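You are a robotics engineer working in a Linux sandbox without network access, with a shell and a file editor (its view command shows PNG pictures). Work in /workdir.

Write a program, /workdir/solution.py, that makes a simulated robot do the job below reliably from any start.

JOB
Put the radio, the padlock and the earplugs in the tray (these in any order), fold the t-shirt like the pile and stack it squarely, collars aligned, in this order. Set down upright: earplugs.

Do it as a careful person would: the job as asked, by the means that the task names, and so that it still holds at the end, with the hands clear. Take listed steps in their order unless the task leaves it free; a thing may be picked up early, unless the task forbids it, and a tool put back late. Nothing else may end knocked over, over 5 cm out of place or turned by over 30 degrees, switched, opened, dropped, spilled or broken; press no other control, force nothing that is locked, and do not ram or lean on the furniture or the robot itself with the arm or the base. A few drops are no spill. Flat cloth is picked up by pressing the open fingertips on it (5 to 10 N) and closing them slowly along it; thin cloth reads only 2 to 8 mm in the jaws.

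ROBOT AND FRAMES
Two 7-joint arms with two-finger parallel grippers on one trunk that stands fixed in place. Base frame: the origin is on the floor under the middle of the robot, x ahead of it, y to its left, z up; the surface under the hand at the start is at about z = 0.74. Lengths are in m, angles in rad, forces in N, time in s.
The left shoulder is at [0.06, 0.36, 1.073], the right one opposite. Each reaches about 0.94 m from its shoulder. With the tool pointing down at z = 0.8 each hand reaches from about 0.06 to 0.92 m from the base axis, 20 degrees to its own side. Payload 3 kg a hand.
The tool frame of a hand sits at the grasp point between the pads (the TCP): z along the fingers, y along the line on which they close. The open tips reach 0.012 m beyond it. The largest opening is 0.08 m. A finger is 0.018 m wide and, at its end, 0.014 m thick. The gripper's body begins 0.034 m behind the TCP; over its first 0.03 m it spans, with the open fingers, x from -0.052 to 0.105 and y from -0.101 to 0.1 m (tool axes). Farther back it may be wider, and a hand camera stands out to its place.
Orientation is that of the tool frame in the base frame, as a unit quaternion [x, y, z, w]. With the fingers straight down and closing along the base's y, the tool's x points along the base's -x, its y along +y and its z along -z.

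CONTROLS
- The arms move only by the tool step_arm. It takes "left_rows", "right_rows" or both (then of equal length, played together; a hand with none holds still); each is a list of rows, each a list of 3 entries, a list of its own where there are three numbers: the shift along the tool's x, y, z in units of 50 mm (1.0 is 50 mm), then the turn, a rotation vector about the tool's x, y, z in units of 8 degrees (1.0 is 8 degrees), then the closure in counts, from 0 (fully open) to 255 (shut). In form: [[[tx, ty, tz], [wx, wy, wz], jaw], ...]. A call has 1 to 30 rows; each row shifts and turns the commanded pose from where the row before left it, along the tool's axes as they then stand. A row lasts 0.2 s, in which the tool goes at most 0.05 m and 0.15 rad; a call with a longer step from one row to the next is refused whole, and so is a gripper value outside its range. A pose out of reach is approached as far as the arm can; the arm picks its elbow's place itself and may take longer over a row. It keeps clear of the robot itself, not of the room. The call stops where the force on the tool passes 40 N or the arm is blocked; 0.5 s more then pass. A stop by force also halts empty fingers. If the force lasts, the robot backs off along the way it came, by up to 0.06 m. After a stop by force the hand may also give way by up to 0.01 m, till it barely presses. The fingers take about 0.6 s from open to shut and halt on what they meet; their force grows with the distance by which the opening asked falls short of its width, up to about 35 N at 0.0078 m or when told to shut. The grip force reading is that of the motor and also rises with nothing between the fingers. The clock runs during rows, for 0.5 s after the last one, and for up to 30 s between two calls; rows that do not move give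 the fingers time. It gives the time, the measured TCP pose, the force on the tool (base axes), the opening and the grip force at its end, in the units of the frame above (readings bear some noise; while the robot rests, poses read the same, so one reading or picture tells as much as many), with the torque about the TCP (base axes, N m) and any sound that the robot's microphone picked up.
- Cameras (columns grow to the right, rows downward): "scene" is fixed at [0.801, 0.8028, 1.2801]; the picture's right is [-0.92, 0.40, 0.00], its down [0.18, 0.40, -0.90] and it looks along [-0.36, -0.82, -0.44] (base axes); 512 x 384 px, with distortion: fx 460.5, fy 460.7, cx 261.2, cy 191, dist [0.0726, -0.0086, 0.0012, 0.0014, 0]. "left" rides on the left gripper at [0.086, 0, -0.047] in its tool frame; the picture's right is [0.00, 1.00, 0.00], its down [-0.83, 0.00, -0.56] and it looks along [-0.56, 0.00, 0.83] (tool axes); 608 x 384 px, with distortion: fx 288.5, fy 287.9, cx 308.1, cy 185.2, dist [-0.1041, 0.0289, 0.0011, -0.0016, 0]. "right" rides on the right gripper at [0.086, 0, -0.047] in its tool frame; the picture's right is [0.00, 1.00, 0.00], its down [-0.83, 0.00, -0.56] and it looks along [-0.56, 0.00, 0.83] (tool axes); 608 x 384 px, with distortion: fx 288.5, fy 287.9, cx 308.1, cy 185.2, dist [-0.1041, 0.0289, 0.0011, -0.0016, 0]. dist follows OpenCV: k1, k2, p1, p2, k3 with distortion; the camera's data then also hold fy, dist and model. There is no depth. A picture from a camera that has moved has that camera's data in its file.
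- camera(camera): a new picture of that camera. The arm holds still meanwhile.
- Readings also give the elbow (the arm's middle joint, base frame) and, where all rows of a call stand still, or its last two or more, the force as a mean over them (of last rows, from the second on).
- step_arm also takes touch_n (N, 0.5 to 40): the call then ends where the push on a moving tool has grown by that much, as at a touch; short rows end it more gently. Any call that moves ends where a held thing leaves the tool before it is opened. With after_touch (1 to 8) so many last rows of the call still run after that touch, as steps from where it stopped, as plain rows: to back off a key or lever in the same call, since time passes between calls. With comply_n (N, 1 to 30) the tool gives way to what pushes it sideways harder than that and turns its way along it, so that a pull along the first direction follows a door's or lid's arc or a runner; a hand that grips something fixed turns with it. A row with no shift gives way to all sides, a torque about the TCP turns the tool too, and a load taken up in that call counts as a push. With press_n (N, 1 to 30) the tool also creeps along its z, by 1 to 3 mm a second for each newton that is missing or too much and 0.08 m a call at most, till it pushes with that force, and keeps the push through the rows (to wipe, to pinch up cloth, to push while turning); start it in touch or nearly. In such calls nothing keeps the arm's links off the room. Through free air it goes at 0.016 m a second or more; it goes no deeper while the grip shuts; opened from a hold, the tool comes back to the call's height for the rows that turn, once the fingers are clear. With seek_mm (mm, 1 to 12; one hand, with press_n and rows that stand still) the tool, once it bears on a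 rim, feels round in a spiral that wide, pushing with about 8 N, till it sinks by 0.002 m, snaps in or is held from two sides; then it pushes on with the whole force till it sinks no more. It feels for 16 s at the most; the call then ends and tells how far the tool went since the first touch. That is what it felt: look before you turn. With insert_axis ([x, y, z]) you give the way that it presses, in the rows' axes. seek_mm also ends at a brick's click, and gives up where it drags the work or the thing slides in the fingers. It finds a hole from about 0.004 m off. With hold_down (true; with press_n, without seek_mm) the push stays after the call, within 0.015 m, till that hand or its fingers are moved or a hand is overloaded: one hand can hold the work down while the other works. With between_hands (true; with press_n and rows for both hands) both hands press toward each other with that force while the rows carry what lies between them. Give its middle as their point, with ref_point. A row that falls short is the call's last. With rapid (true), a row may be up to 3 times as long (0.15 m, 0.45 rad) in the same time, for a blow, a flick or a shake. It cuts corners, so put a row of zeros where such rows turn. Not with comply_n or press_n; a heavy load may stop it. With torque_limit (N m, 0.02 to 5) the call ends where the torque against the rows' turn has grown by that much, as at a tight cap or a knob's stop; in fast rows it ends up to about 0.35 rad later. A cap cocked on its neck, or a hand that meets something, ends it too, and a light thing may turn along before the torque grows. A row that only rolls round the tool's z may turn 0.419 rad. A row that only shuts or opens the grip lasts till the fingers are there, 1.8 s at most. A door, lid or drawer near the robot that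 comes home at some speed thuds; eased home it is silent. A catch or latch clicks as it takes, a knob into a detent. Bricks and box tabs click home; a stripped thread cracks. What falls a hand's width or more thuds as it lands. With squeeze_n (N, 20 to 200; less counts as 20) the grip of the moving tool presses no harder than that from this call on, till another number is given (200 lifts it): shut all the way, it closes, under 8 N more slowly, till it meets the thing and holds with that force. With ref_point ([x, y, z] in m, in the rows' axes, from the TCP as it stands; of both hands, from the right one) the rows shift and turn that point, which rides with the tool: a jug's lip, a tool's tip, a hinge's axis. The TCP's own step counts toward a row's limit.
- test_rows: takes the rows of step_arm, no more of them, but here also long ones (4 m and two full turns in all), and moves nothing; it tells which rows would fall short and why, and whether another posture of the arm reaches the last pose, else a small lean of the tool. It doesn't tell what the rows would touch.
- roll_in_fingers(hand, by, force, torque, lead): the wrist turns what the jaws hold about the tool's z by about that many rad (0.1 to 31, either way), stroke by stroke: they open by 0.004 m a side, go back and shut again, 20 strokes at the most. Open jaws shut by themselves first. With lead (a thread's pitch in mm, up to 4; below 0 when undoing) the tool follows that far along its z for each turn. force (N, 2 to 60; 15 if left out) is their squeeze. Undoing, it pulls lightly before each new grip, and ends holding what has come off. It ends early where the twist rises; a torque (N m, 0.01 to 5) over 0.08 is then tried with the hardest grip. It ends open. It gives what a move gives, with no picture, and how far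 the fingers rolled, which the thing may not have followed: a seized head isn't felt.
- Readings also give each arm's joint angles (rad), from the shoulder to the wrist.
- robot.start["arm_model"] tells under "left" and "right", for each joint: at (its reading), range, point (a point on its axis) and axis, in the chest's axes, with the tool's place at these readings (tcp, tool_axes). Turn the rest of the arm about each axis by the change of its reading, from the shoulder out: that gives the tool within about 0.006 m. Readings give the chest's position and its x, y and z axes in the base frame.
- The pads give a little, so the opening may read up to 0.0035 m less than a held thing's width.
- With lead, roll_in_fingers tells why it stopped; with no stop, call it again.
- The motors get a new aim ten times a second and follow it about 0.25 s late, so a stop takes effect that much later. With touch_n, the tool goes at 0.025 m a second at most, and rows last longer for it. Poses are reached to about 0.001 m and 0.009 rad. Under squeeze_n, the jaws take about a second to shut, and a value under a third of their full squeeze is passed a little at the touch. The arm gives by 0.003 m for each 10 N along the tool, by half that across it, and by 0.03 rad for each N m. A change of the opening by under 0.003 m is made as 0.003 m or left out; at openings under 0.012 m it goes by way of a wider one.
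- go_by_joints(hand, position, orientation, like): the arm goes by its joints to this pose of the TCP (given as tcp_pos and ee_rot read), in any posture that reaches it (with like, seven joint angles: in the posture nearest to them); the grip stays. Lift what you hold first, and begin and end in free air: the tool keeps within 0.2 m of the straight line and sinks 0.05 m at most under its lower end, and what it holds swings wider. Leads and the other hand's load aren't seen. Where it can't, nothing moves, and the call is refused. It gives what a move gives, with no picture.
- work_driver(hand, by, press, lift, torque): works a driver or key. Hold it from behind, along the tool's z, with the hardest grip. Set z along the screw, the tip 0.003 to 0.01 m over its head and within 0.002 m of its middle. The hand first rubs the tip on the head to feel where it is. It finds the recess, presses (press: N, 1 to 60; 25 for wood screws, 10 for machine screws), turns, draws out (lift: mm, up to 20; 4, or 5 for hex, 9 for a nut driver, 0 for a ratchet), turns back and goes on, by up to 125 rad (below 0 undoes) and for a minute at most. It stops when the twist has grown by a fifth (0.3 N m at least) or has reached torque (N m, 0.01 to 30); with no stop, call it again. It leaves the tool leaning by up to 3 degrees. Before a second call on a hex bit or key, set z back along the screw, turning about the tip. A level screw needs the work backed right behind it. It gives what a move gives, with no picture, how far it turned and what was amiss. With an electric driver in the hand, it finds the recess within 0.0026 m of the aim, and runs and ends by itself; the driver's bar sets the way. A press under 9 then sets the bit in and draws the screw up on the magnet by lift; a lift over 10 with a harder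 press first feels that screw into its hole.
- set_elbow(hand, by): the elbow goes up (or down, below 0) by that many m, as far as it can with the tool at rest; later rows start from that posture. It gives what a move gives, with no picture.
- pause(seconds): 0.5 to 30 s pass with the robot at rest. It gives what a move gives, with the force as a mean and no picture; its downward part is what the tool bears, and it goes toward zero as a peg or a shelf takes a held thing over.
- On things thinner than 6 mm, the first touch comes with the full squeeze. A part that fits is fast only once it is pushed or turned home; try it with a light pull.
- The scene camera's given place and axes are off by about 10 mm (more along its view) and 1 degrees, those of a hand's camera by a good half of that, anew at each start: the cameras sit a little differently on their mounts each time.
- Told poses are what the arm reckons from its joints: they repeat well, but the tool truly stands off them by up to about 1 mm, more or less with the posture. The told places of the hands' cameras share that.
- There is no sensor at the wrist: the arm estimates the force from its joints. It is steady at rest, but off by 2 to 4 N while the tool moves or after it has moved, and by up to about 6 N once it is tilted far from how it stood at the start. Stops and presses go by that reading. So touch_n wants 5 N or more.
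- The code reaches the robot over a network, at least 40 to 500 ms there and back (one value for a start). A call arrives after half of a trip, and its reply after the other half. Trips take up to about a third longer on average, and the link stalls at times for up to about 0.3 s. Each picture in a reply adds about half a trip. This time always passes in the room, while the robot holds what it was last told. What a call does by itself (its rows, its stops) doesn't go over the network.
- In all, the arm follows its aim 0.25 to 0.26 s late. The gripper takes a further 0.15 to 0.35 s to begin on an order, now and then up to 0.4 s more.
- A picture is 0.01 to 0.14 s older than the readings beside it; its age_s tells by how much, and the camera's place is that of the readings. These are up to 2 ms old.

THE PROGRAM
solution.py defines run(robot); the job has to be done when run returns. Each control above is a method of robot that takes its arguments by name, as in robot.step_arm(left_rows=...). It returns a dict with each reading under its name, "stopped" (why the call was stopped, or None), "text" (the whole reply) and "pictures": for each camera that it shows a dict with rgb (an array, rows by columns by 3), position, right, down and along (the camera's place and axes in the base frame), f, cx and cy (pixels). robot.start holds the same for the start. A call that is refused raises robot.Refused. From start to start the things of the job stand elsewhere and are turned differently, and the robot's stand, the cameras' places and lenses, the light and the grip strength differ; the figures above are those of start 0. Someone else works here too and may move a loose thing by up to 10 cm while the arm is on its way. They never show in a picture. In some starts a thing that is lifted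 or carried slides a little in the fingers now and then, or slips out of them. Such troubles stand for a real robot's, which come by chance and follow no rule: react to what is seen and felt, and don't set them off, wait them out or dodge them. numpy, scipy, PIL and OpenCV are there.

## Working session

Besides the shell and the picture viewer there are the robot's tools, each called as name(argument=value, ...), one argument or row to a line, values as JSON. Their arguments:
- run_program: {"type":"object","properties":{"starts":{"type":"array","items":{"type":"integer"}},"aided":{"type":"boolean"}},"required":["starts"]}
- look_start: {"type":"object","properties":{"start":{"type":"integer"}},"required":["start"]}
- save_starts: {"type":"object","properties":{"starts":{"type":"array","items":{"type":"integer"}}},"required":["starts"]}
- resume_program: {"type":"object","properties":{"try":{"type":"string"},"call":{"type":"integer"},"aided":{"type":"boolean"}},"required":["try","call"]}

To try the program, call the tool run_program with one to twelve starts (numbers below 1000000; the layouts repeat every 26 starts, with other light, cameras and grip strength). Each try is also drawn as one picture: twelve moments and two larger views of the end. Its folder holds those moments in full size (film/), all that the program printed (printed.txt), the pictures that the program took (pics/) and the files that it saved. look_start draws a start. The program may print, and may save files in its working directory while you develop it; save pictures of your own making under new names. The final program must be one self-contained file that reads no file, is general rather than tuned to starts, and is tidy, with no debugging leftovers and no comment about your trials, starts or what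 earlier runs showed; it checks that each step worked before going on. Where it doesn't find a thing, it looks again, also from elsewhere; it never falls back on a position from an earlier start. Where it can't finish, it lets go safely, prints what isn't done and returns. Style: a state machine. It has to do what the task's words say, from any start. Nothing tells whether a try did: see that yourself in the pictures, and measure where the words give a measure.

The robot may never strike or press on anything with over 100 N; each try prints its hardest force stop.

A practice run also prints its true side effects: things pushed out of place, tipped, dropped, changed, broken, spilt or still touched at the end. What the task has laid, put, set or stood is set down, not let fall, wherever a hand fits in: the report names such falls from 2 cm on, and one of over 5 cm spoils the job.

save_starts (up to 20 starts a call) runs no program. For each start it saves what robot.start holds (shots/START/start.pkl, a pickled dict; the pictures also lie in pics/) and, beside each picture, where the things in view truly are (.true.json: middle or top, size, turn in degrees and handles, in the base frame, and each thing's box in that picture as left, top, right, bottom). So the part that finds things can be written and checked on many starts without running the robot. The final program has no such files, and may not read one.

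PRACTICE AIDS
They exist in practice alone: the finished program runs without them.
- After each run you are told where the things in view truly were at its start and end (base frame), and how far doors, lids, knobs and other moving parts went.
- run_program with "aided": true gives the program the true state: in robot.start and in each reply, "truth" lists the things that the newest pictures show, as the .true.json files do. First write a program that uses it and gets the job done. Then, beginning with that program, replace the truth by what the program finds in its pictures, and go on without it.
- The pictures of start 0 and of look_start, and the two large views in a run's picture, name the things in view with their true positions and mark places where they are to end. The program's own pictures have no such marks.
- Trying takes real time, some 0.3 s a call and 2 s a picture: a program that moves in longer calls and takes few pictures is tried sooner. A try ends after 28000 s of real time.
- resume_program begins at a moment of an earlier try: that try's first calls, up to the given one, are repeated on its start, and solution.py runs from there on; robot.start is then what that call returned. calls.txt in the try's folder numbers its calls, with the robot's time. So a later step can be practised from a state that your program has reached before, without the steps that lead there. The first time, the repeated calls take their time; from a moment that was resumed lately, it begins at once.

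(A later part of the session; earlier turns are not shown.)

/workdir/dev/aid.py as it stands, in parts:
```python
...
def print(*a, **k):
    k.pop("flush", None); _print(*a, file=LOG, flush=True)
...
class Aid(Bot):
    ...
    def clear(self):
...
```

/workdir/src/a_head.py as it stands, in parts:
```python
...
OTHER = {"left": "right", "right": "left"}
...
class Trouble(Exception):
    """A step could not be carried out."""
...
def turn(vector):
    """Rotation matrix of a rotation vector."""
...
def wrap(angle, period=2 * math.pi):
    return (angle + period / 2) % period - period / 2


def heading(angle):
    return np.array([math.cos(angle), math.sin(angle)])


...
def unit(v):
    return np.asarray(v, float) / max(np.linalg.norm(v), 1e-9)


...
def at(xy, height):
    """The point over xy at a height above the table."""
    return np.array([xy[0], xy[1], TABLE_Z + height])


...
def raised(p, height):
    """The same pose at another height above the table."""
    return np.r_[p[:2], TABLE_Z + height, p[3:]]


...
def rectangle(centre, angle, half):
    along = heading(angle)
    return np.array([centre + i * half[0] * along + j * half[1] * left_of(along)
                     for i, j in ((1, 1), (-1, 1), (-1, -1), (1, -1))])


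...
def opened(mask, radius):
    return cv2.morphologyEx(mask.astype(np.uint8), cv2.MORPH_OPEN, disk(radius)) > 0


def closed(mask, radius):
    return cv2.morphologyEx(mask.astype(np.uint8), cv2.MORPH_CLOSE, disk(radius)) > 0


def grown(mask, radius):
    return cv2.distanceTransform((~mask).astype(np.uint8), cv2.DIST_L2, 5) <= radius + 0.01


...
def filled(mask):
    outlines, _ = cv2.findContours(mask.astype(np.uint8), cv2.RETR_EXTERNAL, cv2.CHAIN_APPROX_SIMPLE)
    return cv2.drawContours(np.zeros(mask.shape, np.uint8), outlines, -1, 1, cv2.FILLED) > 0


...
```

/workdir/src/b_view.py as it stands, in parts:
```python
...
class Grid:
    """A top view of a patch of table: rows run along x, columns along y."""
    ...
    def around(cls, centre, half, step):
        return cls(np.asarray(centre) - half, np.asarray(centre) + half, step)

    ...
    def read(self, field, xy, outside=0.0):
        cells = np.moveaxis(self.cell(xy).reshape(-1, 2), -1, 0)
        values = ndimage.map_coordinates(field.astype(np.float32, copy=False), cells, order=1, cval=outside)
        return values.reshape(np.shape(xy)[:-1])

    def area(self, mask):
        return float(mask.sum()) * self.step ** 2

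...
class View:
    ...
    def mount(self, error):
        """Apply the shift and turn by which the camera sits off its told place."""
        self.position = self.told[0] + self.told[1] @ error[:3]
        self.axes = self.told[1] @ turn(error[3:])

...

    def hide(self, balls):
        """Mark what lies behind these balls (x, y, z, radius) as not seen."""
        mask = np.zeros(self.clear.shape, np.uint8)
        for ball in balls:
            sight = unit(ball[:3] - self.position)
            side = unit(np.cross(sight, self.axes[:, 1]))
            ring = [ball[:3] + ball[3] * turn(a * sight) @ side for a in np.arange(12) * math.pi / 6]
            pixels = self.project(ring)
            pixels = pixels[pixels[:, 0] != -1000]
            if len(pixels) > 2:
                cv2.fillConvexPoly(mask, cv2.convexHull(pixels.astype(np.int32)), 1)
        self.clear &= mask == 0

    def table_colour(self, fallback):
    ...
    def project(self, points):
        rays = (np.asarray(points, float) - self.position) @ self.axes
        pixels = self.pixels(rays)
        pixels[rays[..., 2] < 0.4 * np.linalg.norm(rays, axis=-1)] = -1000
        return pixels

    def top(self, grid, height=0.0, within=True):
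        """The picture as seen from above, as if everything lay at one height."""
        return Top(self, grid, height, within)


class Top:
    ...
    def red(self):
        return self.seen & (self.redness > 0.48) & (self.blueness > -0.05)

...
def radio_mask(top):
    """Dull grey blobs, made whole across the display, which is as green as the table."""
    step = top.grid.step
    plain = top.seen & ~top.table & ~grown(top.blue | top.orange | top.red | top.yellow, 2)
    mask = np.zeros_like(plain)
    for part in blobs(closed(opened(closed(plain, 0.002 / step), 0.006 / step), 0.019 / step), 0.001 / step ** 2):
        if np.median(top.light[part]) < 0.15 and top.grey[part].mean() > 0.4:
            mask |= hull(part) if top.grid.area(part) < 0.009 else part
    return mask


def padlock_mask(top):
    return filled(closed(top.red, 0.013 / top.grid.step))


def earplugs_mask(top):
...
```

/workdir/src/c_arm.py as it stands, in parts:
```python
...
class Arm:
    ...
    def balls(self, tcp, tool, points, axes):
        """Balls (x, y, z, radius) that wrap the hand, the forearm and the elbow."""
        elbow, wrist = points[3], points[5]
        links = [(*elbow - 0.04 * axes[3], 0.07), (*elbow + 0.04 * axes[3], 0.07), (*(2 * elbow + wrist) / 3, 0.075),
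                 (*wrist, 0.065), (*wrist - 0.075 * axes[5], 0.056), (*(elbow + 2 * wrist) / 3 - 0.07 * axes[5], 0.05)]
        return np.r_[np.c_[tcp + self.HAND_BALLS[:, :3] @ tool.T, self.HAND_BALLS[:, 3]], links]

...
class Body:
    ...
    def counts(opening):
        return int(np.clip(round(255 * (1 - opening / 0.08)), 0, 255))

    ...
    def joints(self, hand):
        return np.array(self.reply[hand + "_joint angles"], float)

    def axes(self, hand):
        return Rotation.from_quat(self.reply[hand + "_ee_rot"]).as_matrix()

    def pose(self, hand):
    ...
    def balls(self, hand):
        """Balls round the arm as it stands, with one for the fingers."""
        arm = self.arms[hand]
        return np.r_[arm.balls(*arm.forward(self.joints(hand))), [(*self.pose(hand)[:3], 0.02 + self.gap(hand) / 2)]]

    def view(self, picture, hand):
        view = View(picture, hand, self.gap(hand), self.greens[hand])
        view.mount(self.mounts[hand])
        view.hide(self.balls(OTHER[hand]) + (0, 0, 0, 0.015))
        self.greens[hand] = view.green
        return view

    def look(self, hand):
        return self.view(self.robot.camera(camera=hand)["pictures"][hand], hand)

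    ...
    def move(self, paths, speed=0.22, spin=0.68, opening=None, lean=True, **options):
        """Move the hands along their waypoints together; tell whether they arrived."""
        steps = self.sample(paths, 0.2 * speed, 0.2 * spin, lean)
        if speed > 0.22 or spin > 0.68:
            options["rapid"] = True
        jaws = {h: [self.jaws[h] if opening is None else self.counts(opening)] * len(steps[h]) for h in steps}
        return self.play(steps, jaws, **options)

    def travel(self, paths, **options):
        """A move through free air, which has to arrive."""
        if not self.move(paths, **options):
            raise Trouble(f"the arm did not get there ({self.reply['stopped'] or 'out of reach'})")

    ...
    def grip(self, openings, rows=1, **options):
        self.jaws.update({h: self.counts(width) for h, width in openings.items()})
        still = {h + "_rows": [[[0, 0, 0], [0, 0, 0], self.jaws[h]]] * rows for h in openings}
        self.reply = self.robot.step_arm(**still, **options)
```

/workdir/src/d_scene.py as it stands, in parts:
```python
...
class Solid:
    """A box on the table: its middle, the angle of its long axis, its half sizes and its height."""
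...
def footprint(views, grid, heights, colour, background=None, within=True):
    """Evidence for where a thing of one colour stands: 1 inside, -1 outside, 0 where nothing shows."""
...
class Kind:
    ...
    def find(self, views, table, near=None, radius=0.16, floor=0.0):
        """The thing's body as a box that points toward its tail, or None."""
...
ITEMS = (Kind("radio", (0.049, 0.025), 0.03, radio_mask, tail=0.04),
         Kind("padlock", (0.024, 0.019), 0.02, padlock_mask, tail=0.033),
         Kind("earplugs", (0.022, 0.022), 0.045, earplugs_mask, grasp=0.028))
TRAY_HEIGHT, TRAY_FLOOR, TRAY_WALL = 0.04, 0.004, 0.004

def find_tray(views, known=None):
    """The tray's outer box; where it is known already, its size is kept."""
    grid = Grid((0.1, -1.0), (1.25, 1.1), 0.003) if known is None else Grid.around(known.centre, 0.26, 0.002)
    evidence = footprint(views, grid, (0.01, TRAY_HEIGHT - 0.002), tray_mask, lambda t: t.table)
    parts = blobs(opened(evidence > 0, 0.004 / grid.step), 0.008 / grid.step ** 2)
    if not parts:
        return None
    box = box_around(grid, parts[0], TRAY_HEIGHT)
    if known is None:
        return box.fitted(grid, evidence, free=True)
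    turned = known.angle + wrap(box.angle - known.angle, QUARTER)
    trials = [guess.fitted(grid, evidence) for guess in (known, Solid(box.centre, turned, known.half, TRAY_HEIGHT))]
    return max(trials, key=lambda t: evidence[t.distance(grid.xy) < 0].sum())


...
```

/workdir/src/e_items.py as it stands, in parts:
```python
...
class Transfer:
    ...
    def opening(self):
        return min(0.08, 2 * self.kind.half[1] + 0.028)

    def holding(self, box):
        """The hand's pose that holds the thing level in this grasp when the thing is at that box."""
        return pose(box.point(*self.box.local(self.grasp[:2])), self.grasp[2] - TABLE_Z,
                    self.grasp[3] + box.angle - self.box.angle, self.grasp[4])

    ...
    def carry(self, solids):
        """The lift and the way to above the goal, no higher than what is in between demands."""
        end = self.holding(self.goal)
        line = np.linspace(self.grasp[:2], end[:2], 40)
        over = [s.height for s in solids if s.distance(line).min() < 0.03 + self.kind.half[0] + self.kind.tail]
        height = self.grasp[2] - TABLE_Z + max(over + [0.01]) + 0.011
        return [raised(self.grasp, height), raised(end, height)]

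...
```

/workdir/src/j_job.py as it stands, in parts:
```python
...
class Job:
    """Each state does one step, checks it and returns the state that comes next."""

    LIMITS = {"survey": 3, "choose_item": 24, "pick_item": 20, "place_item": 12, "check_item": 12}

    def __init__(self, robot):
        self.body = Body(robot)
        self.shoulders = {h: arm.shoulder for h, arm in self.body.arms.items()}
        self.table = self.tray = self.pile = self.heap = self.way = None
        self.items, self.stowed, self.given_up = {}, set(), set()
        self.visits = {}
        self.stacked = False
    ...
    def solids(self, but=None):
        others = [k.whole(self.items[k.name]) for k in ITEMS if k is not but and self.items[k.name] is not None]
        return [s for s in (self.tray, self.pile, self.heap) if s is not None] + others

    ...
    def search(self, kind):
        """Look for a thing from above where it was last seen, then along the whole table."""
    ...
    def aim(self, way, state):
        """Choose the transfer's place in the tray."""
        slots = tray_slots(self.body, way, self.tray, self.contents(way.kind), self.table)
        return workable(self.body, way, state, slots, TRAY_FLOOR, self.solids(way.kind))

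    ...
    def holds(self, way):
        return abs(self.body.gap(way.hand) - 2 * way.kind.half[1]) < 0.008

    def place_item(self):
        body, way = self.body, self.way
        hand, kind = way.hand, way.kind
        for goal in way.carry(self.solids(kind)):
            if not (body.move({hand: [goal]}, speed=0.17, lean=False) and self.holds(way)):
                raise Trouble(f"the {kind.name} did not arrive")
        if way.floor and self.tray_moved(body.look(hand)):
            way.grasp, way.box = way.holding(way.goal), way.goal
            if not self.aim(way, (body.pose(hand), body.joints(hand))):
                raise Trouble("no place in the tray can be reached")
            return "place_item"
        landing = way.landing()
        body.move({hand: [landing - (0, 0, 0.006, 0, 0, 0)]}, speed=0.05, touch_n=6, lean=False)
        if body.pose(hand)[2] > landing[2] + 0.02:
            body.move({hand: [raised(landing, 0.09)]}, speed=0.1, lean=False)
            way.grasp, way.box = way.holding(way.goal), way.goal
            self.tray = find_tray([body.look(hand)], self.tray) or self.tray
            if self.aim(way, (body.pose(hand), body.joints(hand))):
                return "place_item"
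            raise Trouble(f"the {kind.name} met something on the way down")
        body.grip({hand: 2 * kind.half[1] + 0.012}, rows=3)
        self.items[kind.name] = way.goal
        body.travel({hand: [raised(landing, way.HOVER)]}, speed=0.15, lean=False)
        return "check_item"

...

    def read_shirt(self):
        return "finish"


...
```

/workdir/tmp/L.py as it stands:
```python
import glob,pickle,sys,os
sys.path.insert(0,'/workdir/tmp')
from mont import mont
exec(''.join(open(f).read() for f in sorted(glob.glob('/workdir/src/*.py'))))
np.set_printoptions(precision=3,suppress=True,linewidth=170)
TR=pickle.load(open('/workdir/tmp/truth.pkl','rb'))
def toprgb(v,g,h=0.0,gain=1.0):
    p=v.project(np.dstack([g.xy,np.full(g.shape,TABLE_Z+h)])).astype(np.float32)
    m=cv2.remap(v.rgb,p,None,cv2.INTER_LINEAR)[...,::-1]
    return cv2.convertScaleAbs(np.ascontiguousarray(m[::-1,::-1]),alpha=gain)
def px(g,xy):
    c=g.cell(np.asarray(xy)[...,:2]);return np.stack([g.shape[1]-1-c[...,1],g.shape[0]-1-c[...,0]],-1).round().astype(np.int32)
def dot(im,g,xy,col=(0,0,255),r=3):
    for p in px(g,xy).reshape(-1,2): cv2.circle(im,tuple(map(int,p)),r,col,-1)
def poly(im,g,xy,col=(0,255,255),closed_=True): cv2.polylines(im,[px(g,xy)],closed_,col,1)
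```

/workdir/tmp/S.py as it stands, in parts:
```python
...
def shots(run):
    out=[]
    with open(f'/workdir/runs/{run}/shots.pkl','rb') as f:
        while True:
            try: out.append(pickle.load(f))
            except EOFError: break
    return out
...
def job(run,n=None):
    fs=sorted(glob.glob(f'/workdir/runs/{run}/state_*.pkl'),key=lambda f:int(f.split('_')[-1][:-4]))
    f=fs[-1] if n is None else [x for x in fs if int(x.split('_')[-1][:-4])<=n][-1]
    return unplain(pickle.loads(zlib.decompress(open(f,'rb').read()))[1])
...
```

View /workdir/tmp/a.png

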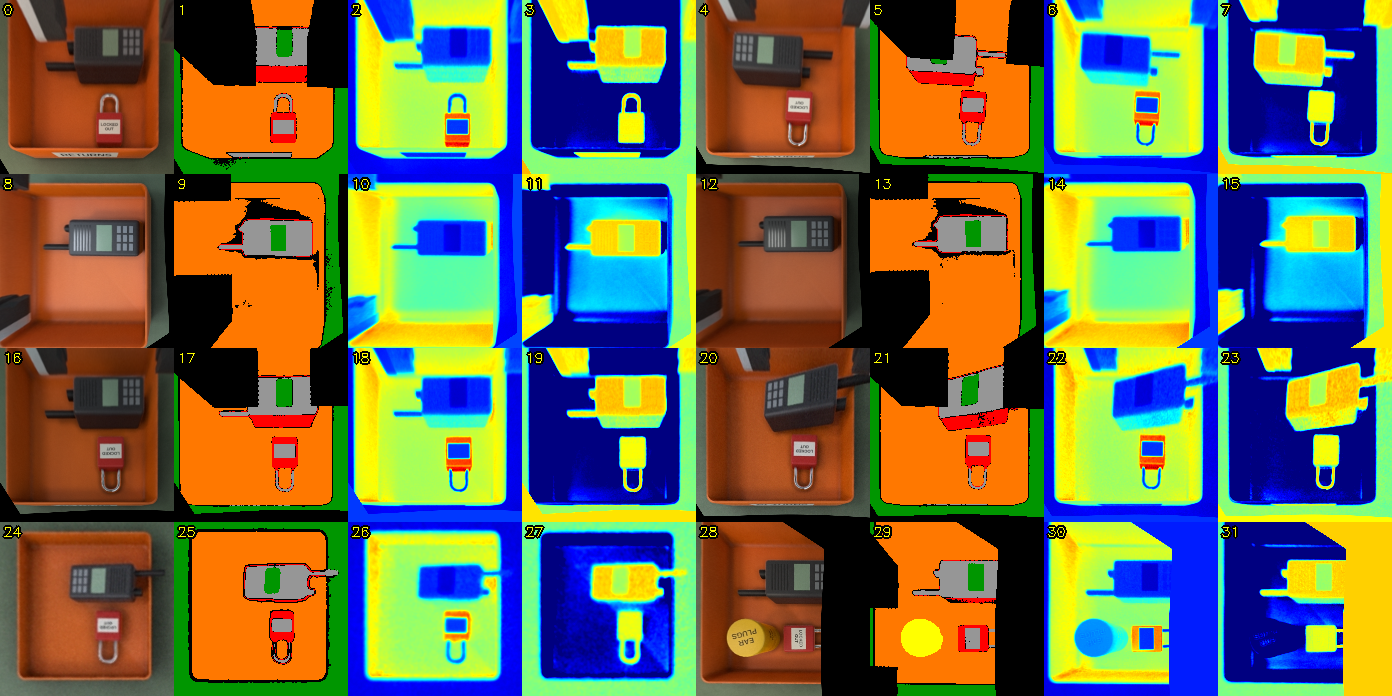

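```bash
cd /workdir && export PYTHONPATH=$PYTHONPATH:tmp; for s in 0 2 3 5 7 8; do echo "== $s"; grep -E "STATE|TROUBLE" runs/007_start$s/log.txt | awk '{printf "%s%s ", $2,$4}'; echo; done; grep -v look runs/007_start3/log.txt | grep -v go_b | cut -c1-130 | sed -n 3,70p
cat > tmp/t.py <<'EOF'
from S import *
for s in range(12):
    run=f'007_start{s}';S=shots(run);last={}
    for i,x in enumerate(S):
        for n,t in x['truth'].items():
            if 'centre' not in t or 'folded' in n: continue
            c=np.array(t['centre'])
            if n in last and np.linalg.norm(c-last[n])>0.003 and x['state'] not in('place_item','check_item'): print(s,i,x['state'],n,last[n],c)
            elif n in last and np.linalg.norm(c-last[n])>0.002 and n=='tray': print(s,i,x['state'],n,last[n],c)
            last[n]=c
EOF
python3 tmp/t.py
```

```text
== 0
survey#0 choose_item#14 pick_item#14 place_item#20 check_item#26 choose_item#27 pick_item#27 place_item#34 check_item#40 choose_item#41 pick_item#41 place_item#48 check_item#54 choose_item#55 read_shirt#55 
== 2
survey#0 choose_item#14 pick_item#14 place_item#20 place_item#23 place_item#29 place_item#32 check_item#38 choose_item#39 pick_item#39 place_item#46 place_item#49 check_item#56 choose_item#57 pick_item#57 place_item#64 check_item#70 choose_item#71 read_shirt#71 
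== 3
survey#0 choose_item#14 pick_item#14 place_item#20 check_item#26 choose_item#27 pick_item#27 place_item#34 check_item#40 choose_item#41 pick_item#41 place_item#47 check_item#52 choose_item#53 pick_item#53 place_item#62 check_item#68 choose_item#69 read_shirt#69 
== 5
survey#0 choose_item#14 pick_item#14 place_item#20 place_item#23 check_item#29 choose_item#30 pick_item#30 place_item#37 check_item#43 choose_item#47 pick_item#47 place_item#53 place_item#56 check_item#62 choose_item#63 read_shirt#63 
== 7
survey#0 choose_item#14 pick_item#14 place_item#20 check_item#26 choose_item#27 pick_item#27 place_item#34 check_item#40 choose_item#44 pick_item#44 place_item#50 check_item#56 choose_item#57 read_shirt#57 
== 8
survey#0 choose_item#14 pick_item#14 place_item#20 check_item#26 choose_item#30 pick_item#30 place_item#36 check_item#42 choose_item#46 pick_item#46 place_item#52 check_item#58 choose_item#59 read_shirt#59 
STATE pick_item after #14 cpu 8.5
  #16 [33.6|58] step n=2  r:[ 0.472 -0.36   0.859] g79.9 F[0. 0. 0.] 
  #18 [35.4|61] step n=3  r:[ 0.474 -0.362  0.792] g79.9 F[ 1. -0.  0.] 
  #19 [37.6|64] step n=4 {'touch_n': 8} r:[ 0.474 -0.362  0.757] g79.9 F[ 1.  0. -0.] 
  #20 [39.6|67] step n=1  r:[ 0.474 -0.362  0.757] g50.0 F[2. 0. 0.] 
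STATE place_item after #20 cpu 8.6
  #21 [40.8|70] step n=2  r:[ 0.474 -0.362  0.807] g50.0 F[ 2. -2. -2.] 
  #22 [42.9|73] step n=7  r:[ 0.676 -0.426  0.808] g50.0 F[-0. -1. -0.] 
  #24 [46.3|79] step n=6 {'touch_n': 6} r:[ 0.675 -0.428  0.761] g50.0 F[ 1.  0. -0.] stopped in row 6 (right hand): the force on 
  #25 [48.0|81] step n=3  r:[ 0.675 -0.427  0.761] g61.8 F[1. 0. 1.] 
  #26 [49.6|83] step n=4  r:[ 0.675 -0.427  0.86 ] g61.8 F[ 0. -1. -1.] 
STATE check_item after #26 cpu 8.7
STATE choose_item after #27 cpu 8.8
STATE pick_item after #27 cpu 8.9
  #28 [51.2|86] step n=2  r:[ 0.676 -0.427  0.91 ] g61.8 F[ 0. -0. -1.] 
  #30 [56.1|91] step n=2  r:[ 0.558 -0.093  0.86 ] g65.9 F[ 0. -1.  1.] 
  #32 [58.1|94] step n=4  r:[ 0.559 -0.096  0.782] g65.9 F[-1.  0.  1.] 
  #33 [60.1|98] step n=3 {'touch_n': 8} r:[ 0.559 -0.095  0.755] g65.9 F[ 0. -0.  0.] 
  #34 [61.4|102] step n=1  r:[ 0.559 -0.095  0.755] g37.7 F[0. 0. 1.] 
STATE place_item after #34 cpu 9.0
  #35 [62.8|105] step n=3  r:[ 0.558 -0.095  0.857] g37.7 F[ 1. -1. -1.] 
  #36 [65.5|110] step n=10  r:[ 0.595 -0.421  0.858] g37.7 F[ 1.  1. -1.] 
  #38 [71.0|121] step n=11 {'touch_n': 6} r:[ 0.596 -0.423  0.759] g37.7 F[0. 0. 2.] stopped in row 11 (right hand): the force on 
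  #39 [72.7|124] step n=3  r:[ 0.596 -0.423  0.759] g49.6 F[1. 0. 1.] 
  #40 [74.3|126] step n=4  r:[ 0.595 -0.423  0.86 ] g49.6 F[ 1. -1. -1.] 
STATE check_item after #40 cpu 9.2
STATE choose_item after #41 cpu 9.3
STATE pick_item after #41 cpu 9.3
  #43 [78.0|131] step n=2  l:[0.391 0.428 0.86 ] g72.2 F[-2. -3.  2.] 
  #45 [79.7|134] step n=3  l:[0.393 0.428 0.807] g72.2 F[-1.  1.  1.] 
  #46 [82.0|136] step n=4 {'touch_n': 8} l:[0.392 0.428 0.768] g72.2 F[-1.  1.  1.] 
  #47 [83.8|138] step n=1  l:[0.392 0.428 0.768] g41.1 F[-1.  1.  1.] 
STATE place_item after #47 cpu 9.4
  #48 [84.8|139] step n=1  l:[0.392 0.428 0.788] g41.1 F[ 0. -0. -1.] 
  #49 [86.7|142] step n=6  l:[0.408 0.228 0.79 ] g41.1 F[-1.  1.  0.] 
  #50 [88.7|145] step n=3 {'touch_n': 6} l:[0.408 0.228 0.768] g41.1 F[ 1. -1.  2.] stopped in row 3 (left hand): the force on the
  #51 [90.4|147] step n=3  l:[0.408 0.228 0.768] g55.9 F[ 1. -1.  1.] 
  #52 [92.0|148] step n=4  l:[0.408 0.228 0.86 ] g55.9 F[ 1. -1. -2.] 
STATE check_item after #52 cpu 9.5
STATE choose_item after #53 cpu 9.5
STATE pick_item after #53 cpu 9.6
  #54 [93.6|151] step n=2  l:[0.408 0.228 0.91 ] g55.9 F[ 2. -0.  1.] 
  #56 [96.4|154] step n=2  r:[ 0.595 -0.422  0.91 ] g49.6 F[ 1. -1. -1.] 
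  #58 [101.4|158] step n=2  r:[0.406 0.229 0.86 ] g71.8 F[ 1. -0. -0.] 
  #60 [103.2|161] step n=3  r:[0.409 0.231 0.808] g71.8 F[ 0. -1. -1.] 
  #61 [105.5|163] step n=5 {'touch_n': 8} r:[0.409 0.229 0.767] g71.8 F[ 0. -1.  1.] 
  #62 [107.3|165] step n=1  r:[0.409 0.229 0.768] g41.1 F[ 0. -1.  1.] 
STATE place_item after #62 cpu 9.7
  #63 [108.7|167] step n=3  r:[0.408 0.23  0.868] g41.1 F[ 1. -2. -1.] 
  #64 [113.2|173] step n=19  r:[ 0.596 -0.366  0.867] g41.1 F[ 1. -0.  0.] 
  #66 [118.7|181] step n=11 {'touch_n': 6} r:[ 0.597 -0.367  0.772] g41.1 F[ 1. -2.  1.] stopped in row 11 (right hand): the force
  #67 [120.2|183] step n=3  r:[ 0.597 -0.367  0.772] g55.9 F[ 1. -1.  1.] 
  #68 [121.5|184] step n=3  r:[ 0.595 -0.367  0.859] g55.9 F[ 1. -0. -0.] 
STATE check_item after #68 cpu 9.9
STATE choose_item after #69 cpu 10.0
STATE read_shirt after #69 cpu 10.0
  #70 [123.1|187] step n=2  r:[ 0.595 -0.367  0.891] g55.9 F[ 0. -2.  0.] 
3 10 place_item tray [ 0.64 -0.4   0.76] [ 0.645 -0.4    0.76 ]
```

```bash
cd /workdir && python3 - <<'EOF'
import re
def sub(f,a,b,n=1):
    s=open(f).read(); assert a in s,(f,a); open(f,'w').write(s.replace(a,b) if n==0 else s.replace(a,b,n))
sub('src/b_view.py','''    def hide(self, balls):
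        """Mark what lies behind these balls (x, y, z, radius) as not seen."""
        mask = np.zeros(self.clear.shape, np.uint8)
        for ball in balls:
            sight = unit(ball[:3] - self.position)
            side = unit(np.cross(sight, self.axes[:, 1]))
            ring = [ball[:3] + ball[3] * turn(a * sight) @ side for a in np.arange(12) * math.pi / 6]
            pixels = self.project(ring)
            pixels = pixels[pixels[:, 0] != -1000]
            if len(pixels) > 2:
                cv2.fillConvexPoly(mask, cv2.convexHull(pixels.astype(np.int32)), 1)
        self.clear &= mask == 0
''','''    def hide(self, points):
        """Mark what lies behind the body that these points span as not seen."""
        pixels = self.project(points)
        pixels = pixels[pixels[:, 0] != -1000].astype(np.int32)
        if len(pixels) > 2:
            self.clear &= cv2.fillConvexPoly(np.zeros(self.clear.shape, np.uint8), cv2.convexHull(pixels), 1) == 0

    def hide_ball(self, centre, radius):
        sight = unit(centre - self.position)
        side = unit(np.cross(sight, self.axes[:, 1]))
        self.hide([centre + radius * turn(a * sight) @ side for a in np.arange(12) * math.pi / 6])
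''')
sub('src/c_arm.py','''        view.hide(self.balls(OTHER[hand]) + (0, 0, 0, 0.015))
''','''        for ball in self.balls(OTHER[hand]):
            view.hide_ball(ball[:3], ball[3] + 0.015)
''')
sub('src/b_view.py','''        return self.seen & (self.redness > 0.48) & (self.blueness > -0.05)''','''        return self.seen & (self.redness > 0.75) & (self.blueness > -0.05)''')
sub('src/b_view.py','''~grown(top.blue | top.orange | top.red | top.yellow, 2)''','''~grown(top.blue | top.yellow | top.seen & (top.redness > 0.45), 2)''')
sub('src/e_items.py','2 * self.kind.half[1] + 0.028','2 * self.kind.half[1] + 0.022')
sub('src/d_scene.py','''def find_tray(views, known=None):
    """The tray's outer box; where it is known already, its size is kept."""
    grid = Grid((0.1, -1.0), (1.25, 1.1), 0.003) if known is None else Grid.around(known.centre, 0.26, 0.002)
    evidence = footprint(views, grid, (0.01, TRAY_HEIGHT - 0.002), tray_mask, lambda t: t.table)
''','''def tray_footprint(views, grid):
    return footprint(views, grid, (0.01, TRAY_HEIGHT - 0.002), tray_mask, lambda t: t.table)


def tray_stands(view, tray):
    """Whether a picture agrees with where the tray is thought to be."""
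    grid = Grid.around(tray.centre, 0.26, 0.002)
    evidence, distance = tray_footprint([view], grid), tray.distance(grid.xy)
    return grid.area(opened((evidence * np.sign(distance) > 0) & (np.abs(distance) > 0.008), 1)) < 2e-4


def find_tray(views, known=None):
    """The tray's outer box; where it is known already, its size is kept."""
    grid = Grid((0.1, -1.0), (1.25, 1.1), 0.003) if known is None else Grid.around(known.centre, 0.26, 0.002)
    evidence = tray_footprint(views, grid)
''')
s=open('src/j_job.py').read()
a=s.index('    def place_item(self):');b=s.index('    def read_shirt(self):')
s=s[:a]+'''    def look_past(self, way):
        """A picture by the hand that holds the thing, with the thing itself left out."""
        view, here = self.body.look(way.hand), self.body.pose(way.hand)
        corners = rectangle(way.goal.centre, way.goal.angle, way.kind.half + 0.006)
        view.hide([at(c, here[2] - way.grasp[2] + h) for c in corners for h in (-0.004, way.kind.height + 0.004)])
        return view

    def place_item(self):
        body, way = self.body, self.way
        hand, kind = way.hand, way.kind
        for goal in way.carry(self.solids(kind)):
            if not (body.move({hand: [goal]}, speed=0.17, lean=False) and self.holds(way)):
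                raise Trouble(f"the {kind.name} did not arrive")
        way.grasp, way.box = way.holding(way.goal), way.goal
        if way.floor and not tray_stands(self.look_past(way), self.tray):
            return "aim_item"
        landing = way.landing()
        body.move({hand: [landing - (0, 0, 0.006, 0, 0, 0)]}, speed=0.05, touch_n=6, lean=False)
        if not self.holds(way):
            raise Trouble(f"the {kind.name} left the grip")
        if body.pose(hand)[2] > landing[2] + 0.008:
            return "aim_item"
        body.grip({hand: 2 * kind.half[1] + 0.012}, rows=3)
        self.items[kind.name] = way.goal
        body.travel({hand: [raised(landing, way.HOVER)]}, speed=0.15, lean=False)
        return "check_item"

    def aim_item(self):
        """With the thing in the hand, look at the tray from higher up and choose the place in it anew."""
        body, way = self.body, self.way
        body.move({way.hand: [raised(way.grasp, 0.22)]}, speed=0.15, lean=False)
        self.tray = find_tray([self.look_past(way)], self.tray) or self.tray
        if not self.aim(way, (body.pose(way.hand), body.joints(way.hand))):
            raise Trouble(f"no place in the tray for the {way.kind.name}")
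        return "place_item"

    def check_item(self):
        """See where the thing last handled is now."""
        kind, hand = self.way.kind, self.way.hand
        view = self.body.look(hand)
        box = kind.find([view], self.table, self.body.pose(hand)[:2], floor=TRAY_FLOOR) or self.search(kind)
        if box is None or self.items[kind.name] is not self.way.goal or self.way.goal.distance(box.centre) > -0.005:
            self.items[kind.name] = box
        if box is None:
            self.given_up.add(kind.name)
        elif self.tray.distance(self.items[kind.name].corners).max() < 0.0:
            self.stowed.add(kind.name)
        return "choose_item"

'''+s[b:]
s=s.replace('"place_item": 12,','"place_item": 16, "aim_item": 6,')
open('src/j_job.py','w').write(s)
EOF
export PYTHONPATH=$PYTHONPATH:tmp
cat > tmp/t.py <<'EOF'
from S import *
for s in range(12):
    run=f'007_start{s}';S=shots(run);J0=job(run,14)
    V=[view(x) for x in S[:9]]
    for v in V: v.mount(J0.body.mounts[v.hand])
    T=S[8]['truth']
    for k in ITEMS:
        b=k.find(V,J0.table);t=TR[s][k.name]
        c=np.array(t['centre'][:2]);a=math.radians(t['yaw']+90);c=c-k.tail/2*heading(a)
        if b is None or np.linalg.norm(b.centre-c)>0.005 or (k.tail and abs(wrap(b.angle-a))>0.1):
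            print(s,'survey',k.name,None if b is None else (b.centre-c,round(wrap(b.angle-a),2)))
    out=[]
    for i,x in enumerate(S):
        if x['state'] in('check_item','pick_item'):
            J=job(run,x['n']-1);k=J.way.kind;t=x['truth'].get(k.name)
            v=view(x)
            c=np.array(t['centre'][:2]);a=math.radians(t['yaw']+90);c=c-k.tail/2*heading(a)
            b=k.find([v],J.table,c,floor=TRAY_FLOOR if x['state']=='check_item' else 0)
            if b is None or np.linalg.norm(b.centre-c)>0.004 or (k.tail and abs(wrap(b.angle-a))>0.06):
                print(s,i,x['state'],k.name,round(v.position[2],2),None if b is None else (b.centre-c,round(wrap(b.angle-a),2)))
        if x['state']=='place_item':
            J=job(run,x['n']-1);way=J.way;v=view(x)
            z=v.told[0][2]-0.047
            corners = rectangle(way.goal.centre, way.goal.angle, way.kind.half + 0.006)
            v.hide([at(c, z - way.grasp[2] + h) for c in corners for h in (-0.004, way.kind.height + 0.004)])
            tr=J0.tray
            out.append(''.join('1' if tray_stands(v,Solid(tr.centre+d,tr.angle,tr.half,0.04)) else '0' for d in ((0,0),(0.02,0),(-0.02,0),(0,0.02),(0,-0.02))))
    print(s,J0.tray.centre,J0.tray.half,out)
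EOF
python3 tmp/t.py
```

```text
0 17 check_item earplugs 0.93 (array([-0.001,  0.005]), -1.85)
0 [ 0.738 -0.398] [0.109 0.1  ] ['10000', '00000', '00000']
1 survey padlock None
1 [ 0.691 -0.45 ] [0.108 0.099] ['10010', '10000', '10010', '10000', '10010', '10000', '10010', '10000', '10010', '10000', '10010', '10000']
2 survey padlock None
2 22 check_item earplugs 0.91 (array([ 0.001, -0.008]), 1.12)
2 [ 0.69  -0.398] [0.108 0.1  ] ['11100', '10000', '10000', '11100', '10000', '10000', '10000', '10000']
3 11 check_item radio 0.9 (array([ 0.001, -0.005]), np.float64(0.0))
3 19 check_item earplugs 0.9 (array([-0.001,  0.01 ]), 2.9)
3 [ 0.64  -0.397] [0.108 0.1  ] ['10011', '00000', '00000']
4 [ 0.738 -0.398] [0.109 0.102] ['10000', '10101', '10101', '10101', '10001', '10000', '10000', '10001', '10000', '10000', '10000', '10000', '10000', '10000', '10000', '10000', '10000']
5 survey padlock None
5 12 check_item radio 0.9 (array([0.   , 0.004]), np.float64(-0.01))
5 15 check_item padlock 0.9 (array([ 0.003, -0.   ]), np.float64(-3.12))
5 16 check_item padlock 1.16 (array([ 0.001, -0.001]), np.float64(3.12))
5 20 check_item earplugs 0.9 (array([ 0.001, -0.008]), -0.05)
5 [ 0.69  -0.349] [0.108 0.1  ] ['10011', '10011', '10000', '10000', '10000']
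6 survey padlock None
6 [ 0.688 -0.349] [0.108 0.1  ] ['10010', '10000', '10000', '10000', '10000', '10000', '10000', '10000', '10000', '10000', '10000', '10000', '10000', '10000', '10000', '10000', '10000', '10000', '10000', '10000', '10000', '10000', '10000']
7 survey padlock None
7 11 check_item radio 0.91 None
7 18 check_item earplugs 0.9 (array([ 0.001, -0.01 ]), -0.99)
7 [ 0.691 -0.35 ] [0.108 0.099] ['10000', '10000', '10000']
8 survey padlock None
8 16 check_item padlock 1.16 (array([ 0.001, -0.001]), np.float64(-3.12))
8 19 check_item earplugs 0.9 (array([0.   , 0.008]), -1.82)
8 [ 0.741 -0.451] [0.109 0.1  ] ['10000', '10000', '00000']
9 [ 0.688 -0.646] [0.11 0.1 ] ['10011', '11000', '11000', '11000', '11000', '11000', '11000', '11000', '11000', '11000', '11000', '11000', '11000', '11000', '11000', '11000', '11000', '11000', '11000', '11000', '11000', '11000', '11000']
10 survey padlock None
10 [ 0.691 -0.35 ] [0.108 0.099] ['11100', '11100', '10000', '11001', '10000', '11001', '10000', '11001', '10000', '11001', '10000', '11001', '10000', '11001', '10000', '11001', '10000', '11001', '10000', '11001', '10000']
11 survey padlock None
11 12 check_item radio 0.91 (array([0.002, 0.01 ]), np.float64(0.02))
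11 17 check_item padlock 1.17 (array([ 0.001, -0.001]), np.float64(-3.14))
11 23 check_item earplugs 0.91 (array([0.   , 0.009]), 1.9)
11 [ 0.69 -0.35] [0.107 0.099] ['10011', '10000', '10000', '10000', '00000', '00000']
```

```bash
cd /workdir && python3 - <<'EOF'
def sub(f,a,b,n=1):
    s=open(f).read(); assert a in s,(f,a); open(f,'w').write(s.replace(a,b) if n==0 else s.replace(a,b,n))
sub('src/b_view.py','''(self.redness > 0.75) & (self.blueness > -0.05)''','''(self.redness > 0.48) & (self.blueness > -0.05)''')
sub('src/b_view.py','''def padlock_mask(top):
    return filled(closed(top.red, 0.013 / top.grid.step))''','''def padlock_mask(top):
    """Red with what it encloses; in the tray, whose glow reddens other things, only strong red counts."""
    red = top.red & ((top.redness > 0.75) | ~grown(opened(top.orange, 2), 0.02 / top.grid.step))
    return filled(closed(red, 0.013 / top.grid.step))''')
sub('src/d_scene.py','''tray_mask, lambda t: t.table)


def tray_stands''','''tray_mask,
                     lambda t: opened(closed(t.table, 1), 0.02 / grid.step))


def tray_stands''')
EOF
export PYTHONPATH=$PYTHONPATH:tmp
python3 tmp/t.py | cut -c1-150
```

```text
0 17 check_item earplugs 0.93 (array([-0.001,  0.005]), -1.85)
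0 [ 0.738 -0.398] [0.109 0.1  ] ['10001', '10001', '10010']
1 [ 0.691 -0.45 ] [0.108 0.099] ['10010', '10010', '10010', '10010', '10010', '10010', '10010', '10010', '10010', '10010', '10010', '10010']
2 22 check_item earplugs 0.91 (array([ 0.001, -0.008]), 1.12)
2 [ 0.69  -0.398] [0.108 0.1  ] ['11100', '10000', '10000', '11100', '10100', '10000', '10001', '10000']
3 11 check_item radio 0.9 (array([ 0.001, -0.005]), np.float64(0.0))
3 19 check_item earplugs 0.9 (array([-0.001,  0.01 ]), 2.9)
3 [ 0.64  -0.397] [0.108 0.1  ] ['11011', '10001', '10010']
4 [ 0.738 -0.398] [0.109 0.102] ['10001', '10101', '10101', '10101', '10101', '10011', '10001', '10011', '10001', '10011', '10001', '10001', '10001', 
5 12 check_item radio 0.9 (array([0.   , 0.004]), np.float64(-0.01))
5 15 check_item padlock 0.9 (array([ 0.003, -0.   ]), np.float64(-3.12))
5 16 check_item padlock 1.16 (array([ 0.001, -0.001]), np.float64(3.12))
5 20 check_item earplugs 0.9 (array([ 0.001, -0.008]), -0.05)
5 [ 0.69  -0.349] [0.108 0.1  ] ['10011', '10011', '10101', '10000', '10000']
6 [ 0.688 -0.349] [0.108 0.1  ] ['10010', '10100', '10100', '10100', '10100', '10100', '10100', '10100', '10100', '10100', '10100', '10100', '10100', 
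7 11 check_item radio 0.91 None
7 18 check_item earplugs 0.9 (array([ 0.001, -0.01 ]), -0.99)
7 [ 0.691 -0.35 ] [0.108 0.099] ['10001', '10000', '10010']
8 16 check_item padlock 1.16 (array([ 0.001, -0.001]), np.float64(-3.12))
8 19 check_item earplugs 0.9 (array([0.   , 0.008]), -1.82)
8 [ 0.741 -0.451] [0.109 0.1  ] ['10001', '10100', '10010']
9 [ 0.688 -0.646] [0.11 0.1 ] ['11011', '11100', '11000', '11100', '11000', '11100', '11000', '11100', '11000', '11100', '11000', '11100', '11000', '1
10 [ 0.691 -0.35 ] [0.108 0.099] ['11100', '11101', '10101', '11011', '10010', '11011', '10010', '11011', '10010', '11011', '10010', '11011', '10010',
11 12 check_item radio 0.91 (array([0.002, 0.01 ]), np.float64(0.02))
11 17 check_item padlock 1.17 (array([ 0.001, -0.001]), np.float64(-3.14))
11 23 check_item earplugs 0.91 (array([0.   , 0.009]), 1.9)
11 [ 0.69 -0.35] [0.107 0.099] ['10011', '10001', '10100', '10100', '10010', '10011']
```

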